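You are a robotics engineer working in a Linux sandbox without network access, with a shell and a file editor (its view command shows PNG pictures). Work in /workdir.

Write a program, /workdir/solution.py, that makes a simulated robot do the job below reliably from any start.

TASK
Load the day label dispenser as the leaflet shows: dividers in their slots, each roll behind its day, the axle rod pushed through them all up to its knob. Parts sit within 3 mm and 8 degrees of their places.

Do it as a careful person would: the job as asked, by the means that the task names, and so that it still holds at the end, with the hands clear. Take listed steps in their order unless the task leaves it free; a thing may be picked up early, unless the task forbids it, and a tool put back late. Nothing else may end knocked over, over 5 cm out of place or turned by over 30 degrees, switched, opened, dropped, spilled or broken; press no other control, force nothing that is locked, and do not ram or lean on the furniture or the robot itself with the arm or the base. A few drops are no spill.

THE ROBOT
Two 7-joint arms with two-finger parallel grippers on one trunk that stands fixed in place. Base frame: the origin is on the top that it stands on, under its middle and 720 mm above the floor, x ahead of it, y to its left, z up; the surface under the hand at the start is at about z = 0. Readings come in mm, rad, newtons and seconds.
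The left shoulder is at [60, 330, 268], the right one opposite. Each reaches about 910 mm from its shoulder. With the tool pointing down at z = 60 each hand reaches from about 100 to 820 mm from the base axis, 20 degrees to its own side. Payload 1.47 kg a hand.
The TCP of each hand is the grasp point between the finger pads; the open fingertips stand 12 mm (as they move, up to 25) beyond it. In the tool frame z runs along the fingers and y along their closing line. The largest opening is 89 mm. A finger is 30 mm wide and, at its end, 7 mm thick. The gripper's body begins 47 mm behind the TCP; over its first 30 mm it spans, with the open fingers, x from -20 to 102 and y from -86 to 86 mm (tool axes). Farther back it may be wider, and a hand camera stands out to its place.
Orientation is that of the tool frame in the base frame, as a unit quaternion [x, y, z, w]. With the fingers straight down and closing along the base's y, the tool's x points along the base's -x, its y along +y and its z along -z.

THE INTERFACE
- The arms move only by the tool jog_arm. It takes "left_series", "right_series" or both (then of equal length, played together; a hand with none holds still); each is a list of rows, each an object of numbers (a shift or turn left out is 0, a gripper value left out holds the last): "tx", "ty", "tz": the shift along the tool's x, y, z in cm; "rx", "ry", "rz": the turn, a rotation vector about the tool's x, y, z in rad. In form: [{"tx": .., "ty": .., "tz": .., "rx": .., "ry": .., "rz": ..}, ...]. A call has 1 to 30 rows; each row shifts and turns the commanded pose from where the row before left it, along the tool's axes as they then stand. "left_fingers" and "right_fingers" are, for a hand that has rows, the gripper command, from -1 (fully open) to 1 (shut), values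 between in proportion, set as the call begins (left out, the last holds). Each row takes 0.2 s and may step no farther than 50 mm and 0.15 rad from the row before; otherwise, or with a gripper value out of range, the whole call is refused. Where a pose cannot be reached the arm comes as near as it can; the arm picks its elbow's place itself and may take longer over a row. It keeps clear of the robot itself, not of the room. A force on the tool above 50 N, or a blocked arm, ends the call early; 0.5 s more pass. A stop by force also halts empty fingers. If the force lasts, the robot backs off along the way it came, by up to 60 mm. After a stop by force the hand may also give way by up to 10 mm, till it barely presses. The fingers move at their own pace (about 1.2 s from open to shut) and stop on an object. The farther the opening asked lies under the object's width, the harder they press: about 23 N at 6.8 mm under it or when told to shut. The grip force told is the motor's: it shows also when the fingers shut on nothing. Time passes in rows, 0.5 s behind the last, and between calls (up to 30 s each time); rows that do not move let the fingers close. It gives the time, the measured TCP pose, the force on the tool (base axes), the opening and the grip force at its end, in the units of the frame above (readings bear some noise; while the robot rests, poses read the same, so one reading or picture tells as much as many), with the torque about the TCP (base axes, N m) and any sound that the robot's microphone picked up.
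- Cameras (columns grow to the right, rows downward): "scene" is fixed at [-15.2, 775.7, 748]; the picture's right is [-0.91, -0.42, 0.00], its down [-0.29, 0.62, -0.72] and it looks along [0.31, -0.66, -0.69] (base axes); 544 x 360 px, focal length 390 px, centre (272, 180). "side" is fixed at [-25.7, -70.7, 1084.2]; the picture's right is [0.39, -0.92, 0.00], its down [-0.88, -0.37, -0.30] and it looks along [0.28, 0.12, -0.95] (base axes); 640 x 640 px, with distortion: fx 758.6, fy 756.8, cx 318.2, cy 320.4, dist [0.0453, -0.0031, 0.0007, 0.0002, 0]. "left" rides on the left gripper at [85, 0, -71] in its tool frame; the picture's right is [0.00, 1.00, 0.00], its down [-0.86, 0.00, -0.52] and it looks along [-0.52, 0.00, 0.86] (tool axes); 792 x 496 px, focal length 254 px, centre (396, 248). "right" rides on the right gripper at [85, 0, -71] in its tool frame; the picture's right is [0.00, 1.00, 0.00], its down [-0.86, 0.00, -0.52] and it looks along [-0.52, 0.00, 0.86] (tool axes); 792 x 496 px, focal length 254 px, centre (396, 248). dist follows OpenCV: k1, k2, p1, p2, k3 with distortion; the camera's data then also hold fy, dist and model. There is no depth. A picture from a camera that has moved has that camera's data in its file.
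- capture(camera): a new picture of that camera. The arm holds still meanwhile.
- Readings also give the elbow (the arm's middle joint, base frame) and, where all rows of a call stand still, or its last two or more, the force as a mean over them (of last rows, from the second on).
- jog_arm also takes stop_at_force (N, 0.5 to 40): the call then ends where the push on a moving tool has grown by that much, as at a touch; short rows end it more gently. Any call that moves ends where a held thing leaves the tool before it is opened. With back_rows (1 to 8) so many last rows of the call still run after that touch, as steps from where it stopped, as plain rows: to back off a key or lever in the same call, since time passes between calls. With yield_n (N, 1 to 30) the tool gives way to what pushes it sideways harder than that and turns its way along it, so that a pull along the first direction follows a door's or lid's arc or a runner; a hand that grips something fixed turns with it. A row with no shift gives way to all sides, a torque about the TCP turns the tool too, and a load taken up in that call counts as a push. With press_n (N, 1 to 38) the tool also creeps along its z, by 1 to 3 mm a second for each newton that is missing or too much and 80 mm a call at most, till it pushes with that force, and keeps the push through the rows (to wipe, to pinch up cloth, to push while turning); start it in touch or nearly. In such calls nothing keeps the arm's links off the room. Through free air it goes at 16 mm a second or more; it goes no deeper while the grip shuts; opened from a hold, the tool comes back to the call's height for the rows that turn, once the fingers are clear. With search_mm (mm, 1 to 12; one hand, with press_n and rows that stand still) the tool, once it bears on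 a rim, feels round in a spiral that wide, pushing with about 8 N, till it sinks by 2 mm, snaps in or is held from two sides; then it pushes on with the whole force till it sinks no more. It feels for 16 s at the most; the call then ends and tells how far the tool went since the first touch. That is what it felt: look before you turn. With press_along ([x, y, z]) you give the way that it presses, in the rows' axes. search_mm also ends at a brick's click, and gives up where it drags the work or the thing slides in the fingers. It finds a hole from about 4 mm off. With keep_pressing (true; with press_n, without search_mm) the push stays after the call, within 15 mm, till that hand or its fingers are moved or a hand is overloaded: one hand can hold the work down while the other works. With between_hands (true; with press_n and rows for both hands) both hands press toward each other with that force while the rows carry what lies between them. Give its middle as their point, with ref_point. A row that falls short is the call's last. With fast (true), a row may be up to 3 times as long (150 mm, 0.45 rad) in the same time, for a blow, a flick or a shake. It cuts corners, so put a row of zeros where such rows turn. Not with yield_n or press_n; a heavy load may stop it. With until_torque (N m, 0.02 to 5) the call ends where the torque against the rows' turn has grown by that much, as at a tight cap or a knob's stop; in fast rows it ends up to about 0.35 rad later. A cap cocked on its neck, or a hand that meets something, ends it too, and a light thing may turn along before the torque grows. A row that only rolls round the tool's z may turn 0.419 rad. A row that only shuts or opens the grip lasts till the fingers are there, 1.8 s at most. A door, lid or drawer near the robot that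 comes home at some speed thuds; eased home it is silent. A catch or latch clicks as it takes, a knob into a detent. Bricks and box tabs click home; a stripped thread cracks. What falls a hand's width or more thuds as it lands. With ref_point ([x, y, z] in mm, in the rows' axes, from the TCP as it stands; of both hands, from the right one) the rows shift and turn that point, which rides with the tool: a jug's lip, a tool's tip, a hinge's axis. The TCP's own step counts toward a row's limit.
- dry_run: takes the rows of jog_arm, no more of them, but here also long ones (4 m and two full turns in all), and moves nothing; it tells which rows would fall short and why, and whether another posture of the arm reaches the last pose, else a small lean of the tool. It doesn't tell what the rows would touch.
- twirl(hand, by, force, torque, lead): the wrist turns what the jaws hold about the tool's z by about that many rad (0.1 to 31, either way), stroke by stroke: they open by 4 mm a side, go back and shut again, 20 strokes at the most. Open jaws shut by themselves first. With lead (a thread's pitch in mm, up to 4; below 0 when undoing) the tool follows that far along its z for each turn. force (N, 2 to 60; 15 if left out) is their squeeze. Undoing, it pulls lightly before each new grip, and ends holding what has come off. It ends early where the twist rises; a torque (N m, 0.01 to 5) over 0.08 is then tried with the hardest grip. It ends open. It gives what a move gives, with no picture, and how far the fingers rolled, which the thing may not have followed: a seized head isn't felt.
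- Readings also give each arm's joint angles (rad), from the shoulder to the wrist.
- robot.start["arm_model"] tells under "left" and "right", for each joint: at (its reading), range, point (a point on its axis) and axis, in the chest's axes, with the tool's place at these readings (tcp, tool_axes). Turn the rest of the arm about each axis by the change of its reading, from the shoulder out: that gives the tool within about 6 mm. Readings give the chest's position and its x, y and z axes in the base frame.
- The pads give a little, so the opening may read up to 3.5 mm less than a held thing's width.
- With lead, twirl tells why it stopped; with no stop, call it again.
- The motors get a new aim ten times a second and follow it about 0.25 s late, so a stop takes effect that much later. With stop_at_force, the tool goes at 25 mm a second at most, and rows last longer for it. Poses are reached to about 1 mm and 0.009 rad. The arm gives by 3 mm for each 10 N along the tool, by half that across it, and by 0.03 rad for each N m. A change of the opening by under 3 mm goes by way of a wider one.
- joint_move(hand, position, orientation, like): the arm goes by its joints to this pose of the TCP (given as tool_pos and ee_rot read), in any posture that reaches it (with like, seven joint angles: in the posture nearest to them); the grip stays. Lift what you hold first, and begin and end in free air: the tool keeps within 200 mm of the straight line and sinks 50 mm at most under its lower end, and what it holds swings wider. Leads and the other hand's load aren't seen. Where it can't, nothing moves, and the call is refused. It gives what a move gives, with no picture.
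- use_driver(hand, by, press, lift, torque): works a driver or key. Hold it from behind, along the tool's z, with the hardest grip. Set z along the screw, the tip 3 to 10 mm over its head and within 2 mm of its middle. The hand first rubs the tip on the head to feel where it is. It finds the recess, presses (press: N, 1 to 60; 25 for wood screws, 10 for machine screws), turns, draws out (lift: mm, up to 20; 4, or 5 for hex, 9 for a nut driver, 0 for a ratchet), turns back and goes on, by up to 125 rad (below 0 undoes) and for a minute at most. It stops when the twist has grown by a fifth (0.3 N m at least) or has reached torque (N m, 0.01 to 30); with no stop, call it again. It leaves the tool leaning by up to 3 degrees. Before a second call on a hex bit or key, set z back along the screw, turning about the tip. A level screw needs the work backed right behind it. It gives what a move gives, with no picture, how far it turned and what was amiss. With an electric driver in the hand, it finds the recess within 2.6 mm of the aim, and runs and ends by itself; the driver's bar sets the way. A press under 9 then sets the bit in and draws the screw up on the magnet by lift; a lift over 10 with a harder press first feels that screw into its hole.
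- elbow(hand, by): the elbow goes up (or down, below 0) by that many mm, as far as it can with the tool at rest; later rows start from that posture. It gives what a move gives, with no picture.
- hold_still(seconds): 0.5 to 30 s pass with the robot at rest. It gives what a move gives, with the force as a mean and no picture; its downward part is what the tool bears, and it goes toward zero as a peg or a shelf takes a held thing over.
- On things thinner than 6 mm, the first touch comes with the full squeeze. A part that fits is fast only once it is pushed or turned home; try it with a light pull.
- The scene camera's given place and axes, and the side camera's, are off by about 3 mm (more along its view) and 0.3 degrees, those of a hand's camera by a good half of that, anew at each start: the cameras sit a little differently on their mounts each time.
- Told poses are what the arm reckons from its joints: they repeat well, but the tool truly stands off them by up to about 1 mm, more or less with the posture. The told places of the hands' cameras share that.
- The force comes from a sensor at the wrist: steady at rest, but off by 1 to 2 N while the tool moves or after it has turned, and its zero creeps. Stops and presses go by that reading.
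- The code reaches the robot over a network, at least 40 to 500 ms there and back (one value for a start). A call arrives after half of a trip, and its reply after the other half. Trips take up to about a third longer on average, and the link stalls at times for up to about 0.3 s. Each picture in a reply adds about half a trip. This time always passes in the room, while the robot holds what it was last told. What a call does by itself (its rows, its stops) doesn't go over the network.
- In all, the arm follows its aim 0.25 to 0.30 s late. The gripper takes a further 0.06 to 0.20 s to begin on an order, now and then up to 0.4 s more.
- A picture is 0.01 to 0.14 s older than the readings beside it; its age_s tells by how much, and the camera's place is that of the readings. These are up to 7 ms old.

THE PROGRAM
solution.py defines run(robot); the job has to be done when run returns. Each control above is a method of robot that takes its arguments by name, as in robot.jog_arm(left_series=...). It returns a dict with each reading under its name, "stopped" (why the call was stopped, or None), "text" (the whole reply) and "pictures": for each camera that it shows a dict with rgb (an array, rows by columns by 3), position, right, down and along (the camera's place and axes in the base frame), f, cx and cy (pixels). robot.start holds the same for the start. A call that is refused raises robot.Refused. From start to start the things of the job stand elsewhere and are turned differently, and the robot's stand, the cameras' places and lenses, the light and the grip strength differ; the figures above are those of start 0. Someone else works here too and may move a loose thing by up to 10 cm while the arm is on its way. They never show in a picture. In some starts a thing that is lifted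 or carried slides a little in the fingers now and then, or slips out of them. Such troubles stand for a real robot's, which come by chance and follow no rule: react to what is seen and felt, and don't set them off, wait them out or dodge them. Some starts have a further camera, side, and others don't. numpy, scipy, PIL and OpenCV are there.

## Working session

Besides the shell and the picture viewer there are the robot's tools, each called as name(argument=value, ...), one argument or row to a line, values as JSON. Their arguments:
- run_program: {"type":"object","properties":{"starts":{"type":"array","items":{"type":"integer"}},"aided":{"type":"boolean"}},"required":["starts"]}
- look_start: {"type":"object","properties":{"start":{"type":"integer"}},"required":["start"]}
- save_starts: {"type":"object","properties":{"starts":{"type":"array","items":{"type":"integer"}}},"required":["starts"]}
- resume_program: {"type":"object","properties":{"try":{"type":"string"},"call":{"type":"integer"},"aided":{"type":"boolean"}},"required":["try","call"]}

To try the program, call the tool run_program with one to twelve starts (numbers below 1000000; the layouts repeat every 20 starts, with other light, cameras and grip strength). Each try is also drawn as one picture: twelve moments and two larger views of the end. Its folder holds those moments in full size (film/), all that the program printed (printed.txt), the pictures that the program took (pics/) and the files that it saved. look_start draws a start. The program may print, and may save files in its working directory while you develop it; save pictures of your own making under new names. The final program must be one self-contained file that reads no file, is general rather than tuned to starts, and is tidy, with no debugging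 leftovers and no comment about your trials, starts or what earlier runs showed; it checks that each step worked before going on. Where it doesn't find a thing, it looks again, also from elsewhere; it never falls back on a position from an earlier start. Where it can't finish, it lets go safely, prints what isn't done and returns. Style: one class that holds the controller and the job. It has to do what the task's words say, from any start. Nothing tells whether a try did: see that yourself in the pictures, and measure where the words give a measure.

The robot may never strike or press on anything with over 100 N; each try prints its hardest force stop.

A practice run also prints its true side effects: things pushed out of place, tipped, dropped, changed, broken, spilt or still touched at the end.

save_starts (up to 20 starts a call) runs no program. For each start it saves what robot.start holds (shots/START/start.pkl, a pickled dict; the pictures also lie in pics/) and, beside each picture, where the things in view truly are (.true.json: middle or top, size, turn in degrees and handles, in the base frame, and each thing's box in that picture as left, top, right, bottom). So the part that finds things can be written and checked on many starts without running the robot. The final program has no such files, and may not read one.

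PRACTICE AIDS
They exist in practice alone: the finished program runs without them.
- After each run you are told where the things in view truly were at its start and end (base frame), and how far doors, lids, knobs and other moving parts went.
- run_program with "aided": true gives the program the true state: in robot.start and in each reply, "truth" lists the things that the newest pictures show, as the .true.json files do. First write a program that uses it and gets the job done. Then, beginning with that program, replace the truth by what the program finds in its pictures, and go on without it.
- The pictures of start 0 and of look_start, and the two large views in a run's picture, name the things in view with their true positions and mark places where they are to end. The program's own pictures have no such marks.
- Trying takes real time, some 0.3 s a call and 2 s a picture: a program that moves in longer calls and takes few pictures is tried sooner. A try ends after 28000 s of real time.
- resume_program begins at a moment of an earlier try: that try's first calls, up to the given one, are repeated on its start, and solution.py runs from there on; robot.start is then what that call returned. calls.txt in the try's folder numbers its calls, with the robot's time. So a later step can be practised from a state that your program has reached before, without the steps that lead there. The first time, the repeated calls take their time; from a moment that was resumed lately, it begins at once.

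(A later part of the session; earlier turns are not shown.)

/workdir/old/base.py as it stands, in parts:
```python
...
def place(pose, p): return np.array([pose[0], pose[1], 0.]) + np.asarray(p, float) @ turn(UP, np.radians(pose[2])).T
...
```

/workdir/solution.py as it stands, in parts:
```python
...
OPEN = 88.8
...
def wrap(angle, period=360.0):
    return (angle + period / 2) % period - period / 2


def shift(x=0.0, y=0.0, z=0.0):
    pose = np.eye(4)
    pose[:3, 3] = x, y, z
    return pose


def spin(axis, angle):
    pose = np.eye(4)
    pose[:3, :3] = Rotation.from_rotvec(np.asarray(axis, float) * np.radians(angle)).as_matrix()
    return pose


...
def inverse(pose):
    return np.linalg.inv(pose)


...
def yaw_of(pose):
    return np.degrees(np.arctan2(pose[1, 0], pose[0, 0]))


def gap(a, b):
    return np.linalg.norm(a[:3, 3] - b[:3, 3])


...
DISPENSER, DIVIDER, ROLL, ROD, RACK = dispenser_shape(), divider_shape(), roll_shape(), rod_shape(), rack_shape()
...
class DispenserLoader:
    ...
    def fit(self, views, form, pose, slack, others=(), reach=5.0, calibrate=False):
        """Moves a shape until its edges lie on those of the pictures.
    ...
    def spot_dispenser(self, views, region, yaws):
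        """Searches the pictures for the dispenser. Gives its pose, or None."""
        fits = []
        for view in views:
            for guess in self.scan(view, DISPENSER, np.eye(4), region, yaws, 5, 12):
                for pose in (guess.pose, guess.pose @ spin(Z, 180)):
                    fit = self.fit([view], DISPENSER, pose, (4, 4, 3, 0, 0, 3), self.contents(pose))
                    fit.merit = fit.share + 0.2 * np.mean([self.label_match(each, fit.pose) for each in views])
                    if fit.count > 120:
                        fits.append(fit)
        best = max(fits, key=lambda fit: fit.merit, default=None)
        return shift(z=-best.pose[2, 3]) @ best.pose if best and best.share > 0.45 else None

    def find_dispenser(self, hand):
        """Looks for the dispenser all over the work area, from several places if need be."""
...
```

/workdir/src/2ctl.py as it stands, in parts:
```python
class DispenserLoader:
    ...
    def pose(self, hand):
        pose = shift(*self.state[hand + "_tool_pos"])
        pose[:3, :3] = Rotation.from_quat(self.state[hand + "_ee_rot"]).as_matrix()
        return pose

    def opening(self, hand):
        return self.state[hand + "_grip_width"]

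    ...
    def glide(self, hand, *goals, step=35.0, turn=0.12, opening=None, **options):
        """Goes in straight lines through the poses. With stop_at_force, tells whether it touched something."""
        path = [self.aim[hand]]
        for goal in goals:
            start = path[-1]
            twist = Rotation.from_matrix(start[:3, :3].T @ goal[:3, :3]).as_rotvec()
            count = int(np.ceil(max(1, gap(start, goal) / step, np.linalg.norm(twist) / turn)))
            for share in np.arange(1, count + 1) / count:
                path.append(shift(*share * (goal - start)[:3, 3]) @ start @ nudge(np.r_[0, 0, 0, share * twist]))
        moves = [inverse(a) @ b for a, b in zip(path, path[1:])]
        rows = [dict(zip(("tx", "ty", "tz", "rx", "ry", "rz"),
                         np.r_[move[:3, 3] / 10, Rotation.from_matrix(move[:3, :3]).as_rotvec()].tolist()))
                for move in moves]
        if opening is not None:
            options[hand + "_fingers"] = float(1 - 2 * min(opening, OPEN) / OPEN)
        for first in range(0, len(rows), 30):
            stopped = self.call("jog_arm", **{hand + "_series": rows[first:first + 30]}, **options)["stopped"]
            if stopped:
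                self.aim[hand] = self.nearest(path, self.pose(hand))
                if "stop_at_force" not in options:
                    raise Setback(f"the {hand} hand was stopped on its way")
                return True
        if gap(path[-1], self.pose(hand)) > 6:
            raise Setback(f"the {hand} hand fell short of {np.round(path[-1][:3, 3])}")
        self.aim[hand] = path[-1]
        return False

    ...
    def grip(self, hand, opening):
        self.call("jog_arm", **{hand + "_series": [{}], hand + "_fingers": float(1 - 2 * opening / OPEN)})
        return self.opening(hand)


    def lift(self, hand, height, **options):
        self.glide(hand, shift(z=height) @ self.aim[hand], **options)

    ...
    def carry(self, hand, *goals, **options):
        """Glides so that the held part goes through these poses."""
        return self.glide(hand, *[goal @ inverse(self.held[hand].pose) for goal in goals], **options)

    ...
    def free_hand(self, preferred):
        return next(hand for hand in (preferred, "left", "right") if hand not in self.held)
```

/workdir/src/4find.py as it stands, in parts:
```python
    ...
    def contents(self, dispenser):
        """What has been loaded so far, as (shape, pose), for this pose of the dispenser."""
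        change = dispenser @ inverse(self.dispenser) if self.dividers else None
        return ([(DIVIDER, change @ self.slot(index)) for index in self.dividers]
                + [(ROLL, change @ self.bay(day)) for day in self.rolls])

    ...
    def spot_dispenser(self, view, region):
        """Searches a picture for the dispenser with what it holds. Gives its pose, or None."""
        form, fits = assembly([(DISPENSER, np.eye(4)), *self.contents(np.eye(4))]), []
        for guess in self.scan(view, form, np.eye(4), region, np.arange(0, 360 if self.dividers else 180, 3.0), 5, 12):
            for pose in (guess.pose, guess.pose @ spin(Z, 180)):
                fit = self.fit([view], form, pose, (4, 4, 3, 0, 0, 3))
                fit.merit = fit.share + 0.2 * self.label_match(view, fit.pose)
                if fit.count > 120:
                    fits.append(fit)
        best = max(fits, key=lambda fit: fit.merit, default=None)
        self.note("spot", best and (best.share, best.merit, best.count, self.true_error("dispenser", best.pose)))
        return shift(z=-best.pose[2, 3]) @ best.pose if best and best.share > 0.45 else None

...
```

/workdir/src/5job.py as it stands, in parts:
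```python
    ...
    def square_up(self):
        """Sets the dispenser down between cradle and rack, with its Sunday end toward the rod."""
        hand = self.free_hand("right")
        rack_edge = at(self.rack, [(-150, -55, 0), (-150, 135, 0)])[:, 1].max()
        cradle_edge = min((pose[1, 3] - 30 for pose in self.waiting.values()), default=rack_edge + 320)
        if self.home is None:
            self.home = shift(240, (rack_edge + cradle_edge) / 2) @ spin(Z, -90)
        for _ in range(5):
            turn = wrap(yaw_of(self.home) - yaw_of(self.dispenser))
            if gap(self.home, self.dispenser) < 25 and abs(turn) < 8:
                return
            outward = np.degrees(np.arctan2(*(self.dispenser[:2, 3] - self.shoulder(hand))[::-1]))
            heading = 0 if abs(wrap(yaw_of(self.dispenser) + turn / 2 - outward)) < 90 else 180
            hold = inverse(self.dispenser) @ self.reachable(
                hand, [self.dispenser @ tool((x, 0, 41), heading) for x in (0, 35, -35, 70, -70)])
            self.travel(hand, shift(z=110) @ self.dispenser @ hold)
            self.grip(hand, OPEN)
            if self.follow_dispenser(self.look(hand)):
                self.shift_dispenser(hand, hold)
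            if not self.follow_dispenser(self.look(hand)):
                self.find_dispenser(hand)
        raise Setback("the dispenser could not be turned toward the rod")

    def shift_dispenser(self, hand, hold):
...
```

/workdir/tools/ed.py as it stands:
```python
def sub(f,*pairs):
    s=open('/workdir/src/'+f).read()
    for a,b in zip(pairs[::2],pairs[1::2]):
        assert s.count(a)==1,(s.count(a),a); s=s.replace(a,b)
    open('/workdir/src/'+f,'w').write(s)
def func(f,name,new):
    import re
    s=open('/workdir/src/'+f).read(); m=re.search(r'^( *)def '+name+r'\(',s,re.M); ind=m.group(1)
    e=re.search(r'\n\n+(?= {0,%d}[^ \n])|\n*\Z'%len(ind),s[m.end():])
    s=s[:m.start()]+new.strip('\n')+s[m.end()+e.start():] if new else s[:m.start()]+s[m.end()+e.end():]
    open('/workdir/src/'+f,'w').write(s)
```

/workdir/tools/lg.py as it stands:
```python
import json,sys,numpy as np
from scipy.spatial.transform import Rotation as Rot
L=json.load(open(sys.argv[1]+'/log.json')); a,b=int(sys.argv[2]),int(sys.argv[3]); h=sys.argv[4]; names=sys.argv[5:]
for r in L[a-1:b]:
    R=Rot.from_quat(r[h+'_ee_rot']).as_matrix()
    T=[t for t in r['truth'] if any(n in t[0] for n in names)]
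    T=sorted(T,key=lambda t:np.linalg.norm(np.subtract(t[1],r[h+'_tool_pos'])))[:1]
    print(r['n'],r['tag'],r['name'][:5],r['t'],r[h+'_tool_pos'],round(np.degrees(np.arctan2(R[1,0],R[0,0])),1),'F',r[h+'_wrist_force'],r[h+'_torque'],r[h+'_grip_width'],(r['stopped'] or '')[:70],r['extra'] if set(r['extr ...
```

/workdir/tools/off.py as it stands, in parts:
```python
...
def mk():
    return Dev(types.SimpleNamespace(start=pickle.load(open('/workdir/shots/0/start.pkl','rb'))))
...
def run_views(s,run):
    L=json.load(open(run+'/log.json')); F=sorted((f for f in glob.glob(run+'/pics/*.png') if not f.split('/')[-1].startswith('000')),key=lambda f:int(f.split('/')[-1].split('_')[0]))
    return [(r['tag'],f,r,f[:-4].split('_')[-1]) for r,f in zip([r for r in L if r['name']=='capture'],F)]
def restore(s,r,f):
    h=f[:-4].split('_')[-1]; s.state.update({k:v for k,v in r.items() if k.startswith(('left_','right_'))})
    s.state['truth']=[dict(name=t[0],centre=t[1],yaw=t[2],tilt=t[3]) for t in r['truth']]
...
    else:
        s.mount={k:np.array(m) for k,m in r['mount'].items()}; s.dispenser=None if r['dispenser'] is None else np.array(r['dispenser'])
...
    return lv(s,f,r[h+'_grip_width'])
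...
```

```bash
                fit = self.see_loaded_divider(view, index)
                if abs(fit.top) < 4.6:
                    break
                if bias is None:
                    raise Setback(f"divider {index + 1} keeps leaning")
                self.straighten("left", index, -np.sign(fit.top) * bias)

    def attempt(self, step, *arguments):
        """Does a step. After a setback it finds the dispenser again, sets it right and starts the step anew."""
        for again in range(4):
            try:
                if again and self.home is not None:
                    self.find_dispenser(self.free_hand("right"))
                    self.square_up()
                return step(*arguments)
            except (Setback, self.robot.Refused) as setback:
                self.aim = {hand: self.pose(hand) for hand in self.aim}
                self.trouble(setback)
                reason = setback
        raise Setback(reason)

    def work(self):
        self.attempt(self.survey)
        self.attempt(self.square_up)
        for index in range(6):
            self.attempt(self.set_divider, index)
            self.attempt(self.check_divider, index)
        for day in range(7):
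            self.attempt(self.set_roll, day)
            self.attempt(self.check_roll, day)
        self.attempt(self.inspect)
        self.attempt(self.insert_rod)
        self.attempt(self.push_rod)
        self.look_at("right", *self.dispenser[:2, 3], 200)

E
cat > src/9dev.py <<'E'
import json, sys, traceback
def M(T): return np.round([*T[:3,3],*np.degrees(Rotation.from_matrix(T[:3,:3]).as_rotvec())],1).tolist()
def rnd(a):
    if isinstance(a,(float,np.floating)): return round(float(a),2)
    if isinstance(a,np.integer): return int(a)
    if isinstance(a,np.ndarray): return np.round(a,1).tolist()
    if isinstance(a,(list,tuple)): return [rnd(x) for x in a]
    return a[:90] if isinstance(a,str) else a
def pack(o):
    if isinstance(o,np.ndarray): return {'A':o.tolist()}
    if isinstance(o,np.generic): return o.item()
    if isinstance(o,SimpleNamespace): return {'N':{k:([n for n in('DIVIDER','ROLL','ROD','DISPENSER') if globals()[n] is v][0] if k=='form' else pack(v)) for k,v in vars(o).items()}}
    if isinstance(o,dict): return {'D':[[pack(k),pack(v)] for k,v in o.items()]}
    if isinstance(o,(list,tuple)): return [pack(x) for x in o]
    return o
def unpack(o):
    if isinstance(o,list): return [unpack(x) for x in o]
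    if isinstance(o,dict):
        if 'A' in o: return np.array(o['A'])
        if 'N' in o: return SimpleNamespace(**{k:(globals()[v] if k=='form' else unpack(v)) for k,v in o['N'].items()})
        return {unpack(k):unpack(v) for k,v in o['D']}
    return o
class Dev(DispenserLoader):
    def __init__(s,robot):
        s.log=[]; s.notes=[]; DispenserLoader.__init__(s,robot)
    def note(s,*a): s.notes.append(f"{len(s.log)} "+' '.join(str(rnd(x)) for x in a))
    def true_error(s,name,pose):
        T=[t for t in s.state.get('truth',[]) if name in t['name'] and 'rack' not in t['name'] and 'leaflet' not in t['name']]
        if not T: return None
        t=min(T,key=lambda t:np.linalg.norm(np.subtract(t['centre'],pose[:3,3])))
        return np.round(at(inverse(pose),t['centre']),1).tolist(),t['tilt']
    def trouble(s,e):
        s.note('TROUBLE',str(e)); print(len(s.log),e)
        if 'slipped' in str(e):
            s.call('hold_still',seconds=3); s.look('left'); s.look('right'); s.call('capture',camera='scene'); raise SystemError('slip')
    def call(s,name,**a):
        r={}
        class Spy:
            def __getattr__(_,k):
                f=getattr(robot,k)
                if k!=name: return f
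                def g(**kw):
                    r.update(f(**kw)); return r
                return g
        robot=s.robot; s.robot=Spy()
        try: return DispenserLoader.call(s,name,**a)
        finally:
            s.robot=robot; f=sys._getframe(1); tag=[]
            while f and f.f_code.co_name not in('work','attempt'): tag.append(f'{f.f_code.co_name}:{f.f_lineno}'); f=f.f_back
            if r: s.log.append(dict(n=len(s.log)+1,tag=' '.join(tag[::-1]),name=name,camera=a.get('camera'),t=s.state['t'],stopped=r.get('stopped'),
              extra={k:v for k,v in r.items() if not any(w in k for w in('left','right','chest','truth','pictures','text','stopped')) and k!='t'},
              truth=[(t['name'],t['centre'],t['yaw'],t['tilt']) for t in r.get('truth',[])],
              own={k:pack(v) for k,v in vars(s).items() if k not in('robot','state','log','notes','aim')},
              **{k:s.state[k] for k in s.state if k.startswith(('left_','right_'))}))
def dev_run(j,work):
    try: work(j); print('DONE')
    except Setback as e: print('SETBACK',e)
    except Exception: print(traceback.format_exc()[-500:])
    finally: json.dump(j.log,open('log.json','w')); open('notes.txt','w').write('\n'.join(j.notes)+'\n')
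def run(robot): dev_run(Dev(robot),Dev.work)
E
cat > tools/xp.py <<'E'
# usage: xp.py RUN CALL body.py  -> solution.py that restores state at that call and runs work(j)
import sys,json,glob
run,n,body=sys.argv[1],int(sys.argv[2]),sys.argv[3]
r=json.load(open(run+'/log.json'))[n-1]
src=''.join(open(f).read() for f in sorted(glob.glob('/workdir/src/[1-9]*.py')))
src+='\nSAVED=%r\n'%r['own']+open(body).read()+'''
def run(robot):
    j=Dev(robot); vars(j).update({k:unpack(v) for k,v in SAVED.items()}); dev_run(j,work)
'''
open('/workdir/solution.py','w').write(src)
E
python3 - <<'E'
s=open('/workdir/tools/off.py').read()
s=s.replace("""exec(''.join(open('/workdir/src/'+f).read() for f in('1geo.py','2ctl.py','3vis.py','4job.py','9dev.py')))""","""exec(''.join(open(f).read() for f in sorted(glob.glob('/workdir/src/[1-9]*.py'))))""")
s=s.replace("""    s.mount={k:np.array(m) for k,m in r['mount'].items()}; s.dispenser=None if r['dispenser'] is None else np.array(r['dispenser'])
    s.dividers={i:shift((i-2.5)*PITCH,0,AXLE) for i in r['dividers']}; s.rolls={i:shift((i-3)*PITCH,0,AXLE) for i in r['rolls']}
""","""    if 'own' in r: vars(s).update({k:unpack(v) for k,v in r['own'].items()})
    else:
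        s.mount={k:np.array(m) for k,m in r['mount'].items()}; s.dispenser=None if r['dispenser'] is None else np.array(r['dispenser'])
        s.dividers=r['dividers']; s.rolls=r['rolls']
""")
open('/workdir/tools/off.py','w').write(s)
E
cat > tmp/a.py <<'E'
exec(open('/workdir/tools/off.py').read())
s=mk()
for run in sorted(glob.glob('runs/012_start*')):
    V=run_views(s,run); found=[]
    for tag,f,r,h in V:
        if 'find_rolls' in tag and 'survey' in tag:
            v=restore(s,r,f); t=time.time(); found+=s.spot_rolls(v,range(7)); W={}; out=[]
            for m,d,p in sorted(found,key=lambda e:-e[0]):
                e=s.true_error(DAYS[d].lower(),p); e=np.linalg.norm(e[0]) if e else 999
                if d not in W and all(gap(p,o)>42 for o in W.values()): W[d]=p; out.append(f'{d}:{m:.2f}/{e:.0f}')
                elif e>12: out.append(f'({d}:{m:.2f})')
            print(run[-2:],round(time.time()-t),*out)
    L=[x for x in V if x[2]['rolls'] and 'look_at' in x[0] and x[3]=='right']
    for tag,f,r,h in L[:1]:
        v=restore(s,r,f); t=time.time(); p=s.spot_dispenser(v,(100,430,-120,300)); print('   ',s.notes[-1],round(time.time()-t))
E
python3 tmp/a.py
```

```text
43 14 2:2.64/2 0:2.55/0 1:2.53/1 5:2.44/1 4:2.37/1 3:1.86/4 6:1.80/4 (6:1.55) (6:1.51)
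    0 spot [0.43, 0.53, 1136, [[0.2, -3.6, 40.0], 0]] 6
44 15 1:2.75/1 0:2.59/1 2:2.53/0 4:2.49/0 5:2.47/1 3:2.18/1 6:2.00/1 (6:1.55) (6:1.32)
45 15 0:2.67/2 1:2.61/1 2:2.46/1 4:2.34/2 5:2.12/1 3:2.05/2 6:1.87/4 (0:1.60) (6:1.42)
    0 spot [0.45, 0.48, 1147, [[0.8, -5.9, 39.8], 0]] 6
46 16 1:2.73/5 2:2.49/0 5:2.49/1 4:2.47/3 0:2.47/3 3:1.98/0 6:1.81/1 (1:1.77) (6:1.59)
47 14 1:2.74/1 5:2.72/2 2:2.71/3 0:2.63/1 4:2.55/2 6:2.04/2 (1:1.68) 3:1.66/2 (6:1.35)
    0 spot [0.51, 0.67, 1151, [[1.9, -5.1, 40.0], 0]] 6
48 14 0:2.77/2 1:2.74/1 4:2.59/1 2:2.59/1 3:2.22/1 5:2.00/1 6:1.97/1 (6:1.54)
48 14 0:2.77/2 1:2.74/1 4:2.59/1 2:2.59/1 5:2.41/1 3:2.34/1 6:1.97/1 (6:1.61) (6:1.54) (6:1.54) (6:1.45) (3:1.41)
    0 spot [0.43, 0.54, 1135, [[-0.9, -5.2, 39.1], 0]] 6
49 15 1:2.69/1 0:2.56/1 4:2.56/2 2:2.44/2 3:2.22/2 5:2.12/2 6:1.93/4 (0:1.66) (0:1.63) (6:1.52)
    0 spot [0.58, 0.73, 1144, [[0.5, -5.5, 39.9], 0]] 6
50 14 1:2.80/2 0:2.68/1 2:2.51/1 5:2.49/1 4:2.47/1 3:2.18/1 6:2.09/1 (6:1.30)
    0 spot [0.43, 0.55, 1136, [[-0.4, -6.1, 39.9], 0]] 6
51 14 1:2.71/1 2:2.65/1 0:2.64/1 4:2.50/1 5:2.49/1 3:2.10/1 6:2.03/0 (6:1.40)
    0 spot [0.48, 0.6, 1139, [[0.1, -3.7, 39.5], 0]] 6
52 14 0:2.64/2 1:2.63/0 4:2.58/0 2:2.55/1 3:2.22/1 5:2.06/1 6:1.93/2 (1:1.66) (6:1.41)
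    0 spot [0.42, 0.52, 1139, [[0.3, -5.6, 39.1], 0]] 6
53 15 2:2.69/1 1:2.68/2 5:2.55/2 0:2.47/2 4:2.44/1 3:2.05/2 6:1.73/2 (6:1.48) (6:1.45) (6:1.44)
    0 spot [0.42, 0.53, 1154, [[-1.4, -3.8, 39.9], 0]] 6
54 14 0:2.48/1 2:2.39/1 5:2.39/1 4:2.36/1 1:2.23/1 3:2.04/4 6:1.91/1
    0 spot [0.52, 0.64, 1147, [[-1.7, -4.6, 40.0], 0]] 5
```

```bash
cd /workdir; cat > tmp/e.py <<'E'
import sys; sys.path.insert(0,'/workdir/tools')
from ed import *
sub('4find.py','''fit = self.fit([view], form, pose, (4, 4, 3, 0, 0, 3))''','''fit = self.fit([view], DISPENSER, pose, (4, 4, 3, 0, 0, 3), self.contents(pose))''')
E
python3 tmp/e.py; cat > tmp/a.py <<'E'
exec(open('/workdir/tools/off.py').read())
s=mk()
for run in sorted(glob.glob('runs/012_start*')):
    V=run_views(s,run)
    L=[x for x in V if x[2]['rolls'] and 'look_at' in x[0] and x[3]=='right']
    for tag,f,r,h in L[:1]:
        v=restore(s,r,f); t=time.time(); p=s.spot_dispenser(v,(100,430,-120,300)); print('   ',s.notes[-1],round(time.time()-t))
E
python3 tmp/a.py; cat src/[1-9]*.py > solution.py; python3 -m pyflakes solution.py 2>/dev/null | head
```

```text
    0 spot [0.6, 0.7, 182, [[0.2, -3.6, 40.3], 0]] 5
    0 spot [0.49, 0.57, 192, [[0.3, -5.4, 39.5], 0]] 5
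    0 spot [0.7, 0.84, 191, [[1.8, -5.1, 40.2], 0]] 5
    0 spot [0.71, 0.81, 183, [[-0.3, -5.1, 40.0], 0]] 5
    0 spot [0.79, 0.93, 181, [[0.2, -5.3, 40.0], 0]] 5
    0 spot [0.72, 0.84, 186, [[-0.6, -5.9, 40.0], 0]] 5
    0 spot [0.73, 0.84, 192, [[0.3, -3.8, 39.9], 0]] 5
    0 spot [0.65, 0.76, 184, [[0.2, -5.7, 40.0], 0]] 5
    0 spot [0.74, 0.84, 183, [[-1.1, -3.8, 39.9], 0]] 5
    0 spot [0.76, 0.89, 188, [[-1.1, -4.5, 40.0], 0]] 5
```

run_program(
  starts=[44,50],
  aided=true,
)

```text
start 44: the program ran to its end; ended at 78 s after 40 calls; force stops 0; side effects: label case is still touched; picture: runs/015_start44/film.png
truly, at the start (base frame, mm): label dispenser middle [232.0, 134.0, 40.0], turned 174.0 degrees; monday label roll middle [343.0, 398.0, 35.0], turned -4.0 degrees; tuesday label roll middle [236.0, 348.0, 35.0], turned -4.0 degrees; wednesday label roll middle [335.0, 282.0, 35.0], turned -4.0 degrees; thursday label roll middle [244.0, 463.0, 35.0], turned -4.0 degrees; friday label roll middle [339.0, 340.0, 35.0], turned -4.0 degrees; saturday label roll middle [232.0, 290.0, 35.0], turned -4.0 degrees; sunday label roll middle [240.0, 405.0, 35.0], turned -4.0 degrees; divider middle [240.0, -113.0, 38.0], turned -96.0 degrees; divider middle [236.0, -153.0, 38.0], turned -96.0 degrees; divider middle [233.0, -193.0, 38.0], turned -96.0 degrees; divider middle [229.0, -232.0, 38.0], turned -96.0 degrees; divider middle [225.0, -272.0, 38.0], turned -96.0 degrees; divider middle [221.0, -312.0, 38.0], turned -96.0 degrees; axle rod middle [326.0, -222.0, 28.0], turned 174.0 degrees; roll cradle middle [290.0, 373.0, 15.0], turned -94.0 degrees
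truly, at the end (base frame, mm): label dispenser middle [243.0, 112.0, 146.0], turned -178.0 degrees; monday label roll middle [343.0, 398.0, 35.0], turned -4.0 degrees; tuesday label roll middle [236.0, 348.0, 35.0], turned -4.0 degrees; wednesday label roll middle [335.0, 282.0, 35.0], turned -4.0 degrees; thursday label roll middle [244.0, 463.0, 35.0], turned -4.0 degrees; friday label roll middle [339.0, 340.0, 35.0], turned -4.0 degrees; saturday label roll middle [232.0, 290.0, 35.0], turned -4.0 degrees; sunday label roll middle [240.0, 405.0, 35.0], turned -4.0 degrees; divider middle [240.0, -113.0, 38.0], turned -96.0 degrees; divider middle [236.0, -153.0, 38.0], turned -96.0 degrees; divider middle [233.0, -193.0, 38.0], turned -96.0 degrees; divider middle [229.0, -232.0, 38.0], turned -96.0 degrees; divider middle [225.0, -272.0, 38.0], turned -96.0 degrees; divider middle [221.0, -312.0, 38.0], turned -96.0 degrees; axle rod middle [326.0, -222.0, 28.0], turned 174.0 degrees; roll cradle middle [290.0, 373.0, 15.0], turned -94.0 degrees
28 the right hand fell short of [231. 128.  47.]
29 the right hand fell short of [230. 126. 140.]
39 the right hand fell short of [242. 106.  48.]
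40 the right hand fell short of [241. 104. 140.]
SETBACK the right hand fell short of [241. 104. 140.]

start 50: the program ran to its end; ended at 86 s after 40 calls; force stops 0; side effects: label case is still touched; picture: runs/015_start50/film.png
truly, at the start (base frame, mm): label dispenser middle [315.0, 85.0, 40.0], turned -85.0 degrees; monday label roll middle [332.0, 403.0, 35.0], turned -4.0 degrees; tuesday label roll middle [224.0, 353.0, 35.0], turned -4.0 degrees; wednesday label roll middle [324.0, 288.0, 35.0], turned -4.0 degrees; thursday label roll middle [233.0, 468.0, 35.0], turned -4.0 degrees; friday label roll middle [328.0, 345.0, 35.0], turned -4.0 degrees; saturday label roll middle [220.0, 295.0, 35.0], turned -4.0 degrees; sunday label roll middle [229.0, 411.0, 35.0], turned -4.0 degrees; divider middle [241.0, -116.0, 38.0], turned -92.0 degrees; divider middle [239.0, -156.0, 38.0], turned -92.0 degrees; divider middle [238.0, -196.0, 38.0], turned -92.0 degrees; divider middle [237.0, -236.0, 38.0], turned -92.0 degrees; divider middle [236.0, -276.0, 38.0], turned -92.0 degrees; divider middle [234.0, -316.0, 38.0], turned -92.0 degrees; axle rod middle [333.0, -219.0, 28.0], turned 178.0 degrees; day label leaflet middle [558.0, 81.0, 133.0], turned -94.0 degrees
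truly, at the end (base frame, mm): label dispenser middle [239.0, 110.0, 145.0], turned -165.0 degrees; monday label roll middle [332.0, 403.0, 35.0], turned -4.0 degrees; tuesday label roll middle [224.0, 353.0, 35.0], turned -4.0 degrees; wednesday label roll middle [324.0, 288.0, 35.0], turned -4.0 degrees; thursday label roll middle [233.0, 468.0, 35.0], turned -4.0 degrees; friday label roll middle [328.0, 345.0, 35.0], turned -4.0 degrees; saturday label roll middle [220.0, 295.0, 35.0], turned -4.0 degrees; sunday label roll middle [229.0, 411.0, 35.0], turned -4.0 degrees; divider middle [241.0, -116.0, 38.0], turned -92.0 degrees; divider middle [239.0, -156.0, 38.0], turned -92.0 degrees; divider middle [238.0, -196.0, 38.0], turned -92.0 degrees; divider middle [237.0, -236.0, 38.0], turned -92.0 degrees; divider middle [236.0, -276.0, 38.0], turned -92.0 degrees; divider middle [234.0, -316.0, 38.0], turned -92.0 degrees; axle rod middle [333.0, -219.0, 28.0], turned 178.0 degrees; roll cradle middle [279.0, 378.0, 15.0], turned -94.0 degrees
28 the right hand fell short of [321.  85.  47.]
29 the right hand fell short of [320.  82. 140.]
39 the right hand fell short of [241. 106.  47.]
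40 the right hand fell short of [241. 104. 140.]
SETBACK the right hand fell short of [241. 104. 140.]
```

```bash
cd /workdir; python3 tools/lg.py runs/015_start50 22 32 right "label dispenser" | cut -c1-260; python3 tools/lg.py runs/012_start50 22 34 right "label dispenser" | cut -c1-260; sed -n 26,31p runs/015_start50/calls.txt | cut -c1-400
```

```text
22 square_up:794 travel:372 swing:268 joint 53.8 [320.6, 85.5, 150.7] 94.6 F [-0.5, 0.1, 0.0] [0.0, -0.08, 0.01] 88.8   [([315.0, 85.0, 40.0], -85.0, 0)]
23 square_up:795 grip:312 jog_a 54.8 [320.9, 85.0, 151.0] 94.6 F [-0.3, 0.2, -0.1] [-0.03, -0.04, 0.01] 88.8   [([315.0, 85.0, 40.0], -85.0, 0)]
24 square_up:796 look:568 captu 54.8 [320.9, 85.0, 151.0] 94.6 F [-0.3, 0.2, -0.1] [-0.03, -0.04, 0.01] 88.8   [([315.0, 85.0, 40.0], -85.0, 0)]
25 square_up:797 shift_dispenser:804 glide:290 jog_a 56.6 [320.8, 84.6, 90.6] 94.6 F [-0.5, 0.2, 0.1] [-0.02, -0.07, 0.01] 88.8   [([315.0, 85.0, 40.0], -85.0, 0)]
26 square_up:797 shift_dispenser:805 glide:290 jog_a 59.3 [320.9, 84.8, 41.1] 94.6 F [0.1, 0.2, 0.2] [-0.03, 0.01, 0.0] 88.8   [([315.0, 85.0, 40.0], -85.0, 0)]
27 square_up:797 shift_dispenser:805 grip:312 jog_a 61.5 [320.3, 84.8, 41.0] 94.6 F [-4.9, -0.4, 1.0] [0.01, -0.35, 0.05] 74.1   [([315.0, 85.0, 40.0], -85.0, 0)]
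28 square_up:797 shift_dispenser:809 glide:290 jog_a 62.6 [320.0, 82.5, 41.1] 94.6 F [-1.1, 0.7, -8.5] [0.4, -0.13, 0.1] 74.1   [([315.0, 83.0, 40.0], -85.0, 0)]
29 find_dispenser:637 look_at:578 travel:371 rise:358 lift:317 glide:290 jog_a 64.8 [321.1, 85.4, 147.2] 94.6 F [-0.3, -0.1, -16.9] [-0.01, -0.08, 0.0] 74.1   [([316.0, 86.0, 145.0], -85.0, 0)]
30 find_dispenser:637 look_at:578 travel:372 swing:268 joint 68.2 [223.0, 89.8, 228.3] 0.6 F [-0.3, -0.1, -16.9] [-0.04, 0.06, 0.02] 74.1   [([224.0, 95.0, 227.0], -179.0, 15)]
31 find_dispenser:637 look_at:580 grip:312 jog_a 70.8 [222.4, 89.9, 228.8] -0.1 F [-0.2, 0.1, -0.1] [-0.03, -0.03, 0.0] 88.8  {'heard': 'thud'} [([239.0, 111.0, 40.0], -165.0, 0)]
32 find_dispenser:637 look_at:581 look:568 captu 70.8 [222.4, 89.9, 228.8] -0.1 F [-0.2, 0.1, -0.1] [-0.03, -0.03, 0.0] 88.8   [([239.0, 111.0, 40.0], -165.0, 0)]
22 square_up:680 travel:516 swing:248 joint 53.4 [321.1, 85.8, 151.1] 94.5 F [-0.2, 0.1, 0.0] [0.0, -0.02, 0.01] 88.8   [([315.0, 85.0, 40.0], -85.0, 0)]
23 square_up:681 grip:288 jog_a 54.4 [321.1, 85.4, 151.4] 94.3 F [-0.2, 0.1, -0.2] [-0.02, -0.03, 0.01] 88.8   [([315.0, 85.0, 40.0], -85.0, 0)]
24 square_up:682 look:486 captu 54.4 [321.1, 85.4, 151.4] 94.3 F [-0.2, 0.1, -0.2] [-0.02, -0.03, 0.01] 88.8   [([315.0, 85.0, 40.0], -85.0, 0)]
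25 square_up:686 glide:270 jog_a 56.0 [321.8, 85.3, 91.2] 94.8 F [-0.2, 0.0, -0.2] [0.01, -0.04, 0.01] 88.8   [([315.0, 85.0, 40.0], -85.0, 0)]
26 square_up:687 glide:270 jog_a 58.8 [320.6, 85.6, 40.8] 94.8 F [0.1, 0.0, 0.2] [0.0, 0.01, -0.01] 88.8   [([315.0, 85.0, 40.0], -85.0, 0)]
27 square_up:687 grip:288 jog_a 61.0 [319.9, 85.6, 41.3] 94.8 F [1.1, 2.2, 0.1] [-0.08, 0.4, 0.03] 74.1   [([315.0, 85.0, 40.0], -85.0, 0)]
28 square_up:690 glide:270 jog_a 63.7 [241.1, 92.2, 41.5] 94.3 F [1.6, -1.5, -3.1] [0.25, -0.38, 0.05] 74.1   [([236.0, 92.0, 40.0], -86.0, 0)]
29 square_up:691 glide:270 jog_a 64.9 [239.1, 94.8, 41.4] 90.3 F [-0.3, -0.1, -10.7] [-0.05, -0.05, 0.02] 74.1   [([234.0, 95.0, 40.0], -90.0, 0)]
30 square_up:692 glide:270 jog_a 66.3 [239.4, 96.0, 41.3] 90.3 F [-0.3, -1.1, -1.8] [0.13, -0.03, -0.03] 74.1   [([235.0, 96.0, 40.0], -90.0, 0)]
31 square_up:694 grip:288 jog_a 68.6 [239.3, 96.4, 41.5] 90.3 F [0.1, 0.1, 0.1] [-0.01, 0.01, -0.01] 88.8   [([234.0, 96.0, 40.0], -90.0, 0)]
32 square_up:695 glide:270 jog_a 70.1 [239.2, 95.9, 150.5] 89.9 F [-0.1, 0.1, -0.4] [-0.02, -0.01, -0.01] 88.8   [([234.0, 96.0, 40.0], -90.0, 0)]
33 square_up:696 look:486 captu 70.1 [239.2, 95.9, 150.5] 89.9 F [-0.1, 0.1, -0.4] [-0.02, -0.01, -0.01] 88.8   [([234.0, 96.0, 40.0], -90.0, 0)]
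34 set_divider:757 fetch_divider:715 travel:516 swing:248 joint 72.7 [247.5, -82.6, 133.2] -1.8 F [-0.1, 0.2, 0.2] [-0.02, -0.01, 0.0] 88.8   [([234.0, 96.0, 40.0], -90.0, 0)]
26 59.3 s jog_arm
27 61.5 s jog_arm
28 62.6 s jog_arm
29 64.8 s jog_arm
30 68.2 s joint_move
31 70.8 s jog_arm
```

```bash
cd /workdir; cat > tmp/e.py <<'E'
import sys; sys.path.insert(0,'/workdir/tools')
from ed import *
sub('2ctl.py','''        if gap(path[-1], self.pose(hand)) > 6:''','''        if gap(path[-1], self.pose(hand)) > 10:''')
func('5job.py','shift_dispenser','''
    def slide_dispenser(self, hand, hold):
        """Takes part of the dispenser's weight and slides it to its working place."""
        start = self.dispenser @ hold
        self.glide(hand, shift(z=50) @ start)
        if not self.glide(hand, start, step=8, stop_at_force=8) and 68 < self.grip(hand, 0) < 78:
            turn = wrap(yaw_of(self.home) - yaw_of(self.dispenser))
            there = shift(*(self.home - self.dispenser)[:2, 3], 6.5) @ self.dispenser
            self.glide(hand, shift(z=6.5) @ start, there @ hold, step=10)
            self.glide(hand, there @ spin(Z, turn / 2) @ hold, there @ spin(Z, turn) @ hold, turn=0.06)
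            self.lift(hand, -6.5, step=3)
            self.dispenser = self.aim[hand] @ inverse(hold)
        self.grip(hand, OPEN)
        self.lift(hand, 110)
''')
sub('5job.py','self.shift_dispenser(hand, hold)','self.slide_dispenser(hand, hold)',
'''                if again and self.home is not None:
                    self.find_dispenser(self.free_hand("right"))
                    self.square_up()
''','''                if again:
                    self.regain()
''','''                self.aim = {hand: self.pose(hand) for hand in self.aim}
                self.trouble''','''                self.trouble''',
'''    def attempt(self''','''    def loosen(self):
        """Frees the fingers of whatever they grip, unless it is a part that they carry."""
        for hand in self.aim:
            self.aim[hand] = self.pose(hand)
            if hand not in self.held:
                self.grip(hand, min(OPEN, self.opening(hand) + 15))

    def regain(self):
        self.loosen()
        if self.home is not None:
            self.find_dispenser(self.free_hand("right"))
            self.square_up()

    def attempt(self''')
E
python3 tmp/e.py; cat src/[1-9]*.py > solution.py
```

```text
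(no output)
```

run_program(
  starts=[44,50],
  aided=true,
)

```text
start 44: the program ran to its end; ended at 580 s after 383 calls; force stops 0; side effects: none; picture: runs/016_start44/film.png
truly, at the start (base frame, mm): label dispenser middle [232.0, 134.0, 40.0], turned 174.0 degrees; monday label roll middle [343.0, 398.0, 35.0], turned -4.0 degrees; tuesday label roll middle [236.0, 348.0, 35.0], turned -4.0 degrees; wednesday label roll middle [335.0, 282.0, 35.0], turned -4.0 degrees; thursday label roll middle [244.0, 463.0, 35.0], turned -4.0 degrees; friday label roll middle [339.0, 340.0, 35.0], turned -4.0 degrees; saturday label roll middle [232.0, 290.0, 35.0], turned -4.0 degrees; sunday label roll middle [240.0, 405.0, 35.0], turned -4.0 degrees; divider middle [240.0, -113.0, 38.0], turned -96.0 degrees; divider middle [236.0, -153.0, 38.0], turned -96.0 degrees; divider middle [233.0, -193.0, 38.0], turned -96.0 degrees; divider middle [229.0, -232.0, 38.0], turned -96.0 degrees; divider middle [225.0, -272.0, 38.0], turned -96.0 degrees; divider middle [221.0, -312.0, 38.0], turned -96.0 degrees; axle rod middle [326.0, -222.0, 28.0], turned 174.0 degrees; roll cradle middle [290.0, 373.0, 15.0], turned -94.0 degrees
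truly, at the end (base frame, mm): label dispenser middle [235.0, 97.0, 40.0], turned -90.0 degrees; monday label roll middle [239.0, 199.0, 47.0], turned 0.0 degrees; tuesday label roll middle [241.0, 164.0, 47.0], turned 0.0 degrees; wednesday label roll middle [239.0, 131.0, 47.0], turned -1.0 degrees; thursday label roll middle [239.0, 97.0, 47.0], turned 0.0 degrees; friday label roll middle [239.0, 63.0, 47.0], turned 1.0 degrees; saturday label roll middle [240.0, 29.0, 47.0], turned 1.0 degrees; sunday label roll middle [240.0, -5.0, 47.0], turned -2.0 degrees; divider middle [241.0, 183.0, 50.0], turned -90.0 degrees; divider middle [240.0, 148.0, 50.0], turned -90.0 degrees; divider middle [240.0, 114.0, 50.0], turned -90.0 degrees; divider middle [240.0, 80.0, 50.0], turned -90.0 degrees; divider middle [239.0, 46.0, 50.0], turned -90.0 degrees; divider middle [239.0, 12.0, 50.0], turned -90.0 degrees; axle rod middle [240.0, 86.0, 46.0], turned 180.0 degrees; roll cradle middle [290.0, 373.0, 15.0], turned -94.0 degrees
DONE

start 50: the program ran to its end; ended at 501 s after 319 calls; force stops 0; side effects: none; picture: runs/016_start50/film.png
truly, at the start (base frame, mm): label dispenser middle [315.0, 85.0, 40.0], turned -85.0 degrees; monday label roll middle [332.0, 403.0, 35.0], turned -4.0 degrees; tuesday label roll middle [224.0, 353.0, 35.0], turned -4.0 degrees; wednesday label roll middle [324.0, 288.0, 35.0], turned -4.0 degrees; thursday label roll middle [233.0, 468.0, 35.0], turned -4.0 degrees; friday label roll middle [328.0, 345.0, 35.0], turned -4.0 degrees; saturday label roll middle [220.0, 295.0, 35.0], turned -4.0 degrees; sunday label roll middle [229.0, 411.0, 35.0], turned -4.0 degrees; divider middle [241.0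, -116.0, 38.0], turned -92.0 degrees; divider middle [239.0, -156.0, 38.0], turned -92.0 degrees; divider middle [238.0, -196.0, 38.0], turned -92.0 degrees; divider middle [237.0, -236.0, 38.0], turned -92.0 degrees; divider middle [236.0, -276.0, 38.0], turned -92.0 degrees; divider middle [234.0, -316.0, 38.0], turned -92.0 degrees; axle rod middle [333.0, -219.0, 28.0], turned 178.0 degrees; day label leaflet middle [558.0, 81.0, 133.0], turned -94.0 degrees
truly, at the end (base frame, mm): label dispenser middle [235.0, 96.0, 40.0], turned -90.0 degrees; monday label roll middle [239.0, 197.0, 47.0], turned 0.0 degrees; tuesday label roll middle [240.0, 164.0, 47.0], turned 1.0 degrees; wednesday label roll middle [239.0, 131.0, 47.0], turned -1.0 degrees; thursday label roll middle [239.0, 96.0, 47.0], turned -1.0 degrees; friday label roll middle [239.0, 63.0, 47.0], turned 0.0 degrees; saturday label roll middle [222.0, 300.0, 35.0], turned -5.0 degrees; sunday label roll middle [229.0, 411.0, 35.0], turned -4.0 degrees; divider middle [239.0, 181.0, 50.0], turned -90.0 degrees; divider middle [240.0, 146.0, 50.0], turned -90.0 degrees; divider middle [239.0, 113.0, 50.0], turned -90.0 degrees; divider middle [240.0, 79.0, 50.0], turned -90.0 degrees; divider middle [240.0, 45.0, 50.0], turned -90.0 degrees; divider middle [239.0, 11.0, 50.0], turned -90.0 degrees; axle rod middle [333.0, -219.0, 28.0], turned 178.0 degrees; roll cradle middle [279.0, 378.0, 15.0], turned -94.0 degrees
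315 the Saturday roll slipped out of the left hand
, in work
    self.attempt(self.set_roll, day)
    ~~~~~~~~~~~~^^^^^^^^^^^^^^^^^^^^
  File "solution.py", line 1116, in attempt
    self.trouble(setback)
    ~~~~~~~~~~~~^^^^^^^^^
  File "solution.py", line 1168, in trouble
    s.call('hold_still',seconds=3); s.look('left'); s.look('right'); s.call('capture',camera='scene'); raise SystemError('slip')
                                                                                                       ^^^^^^^^^^^^^^^^^^^^^^^^^
SystemError: slip
```

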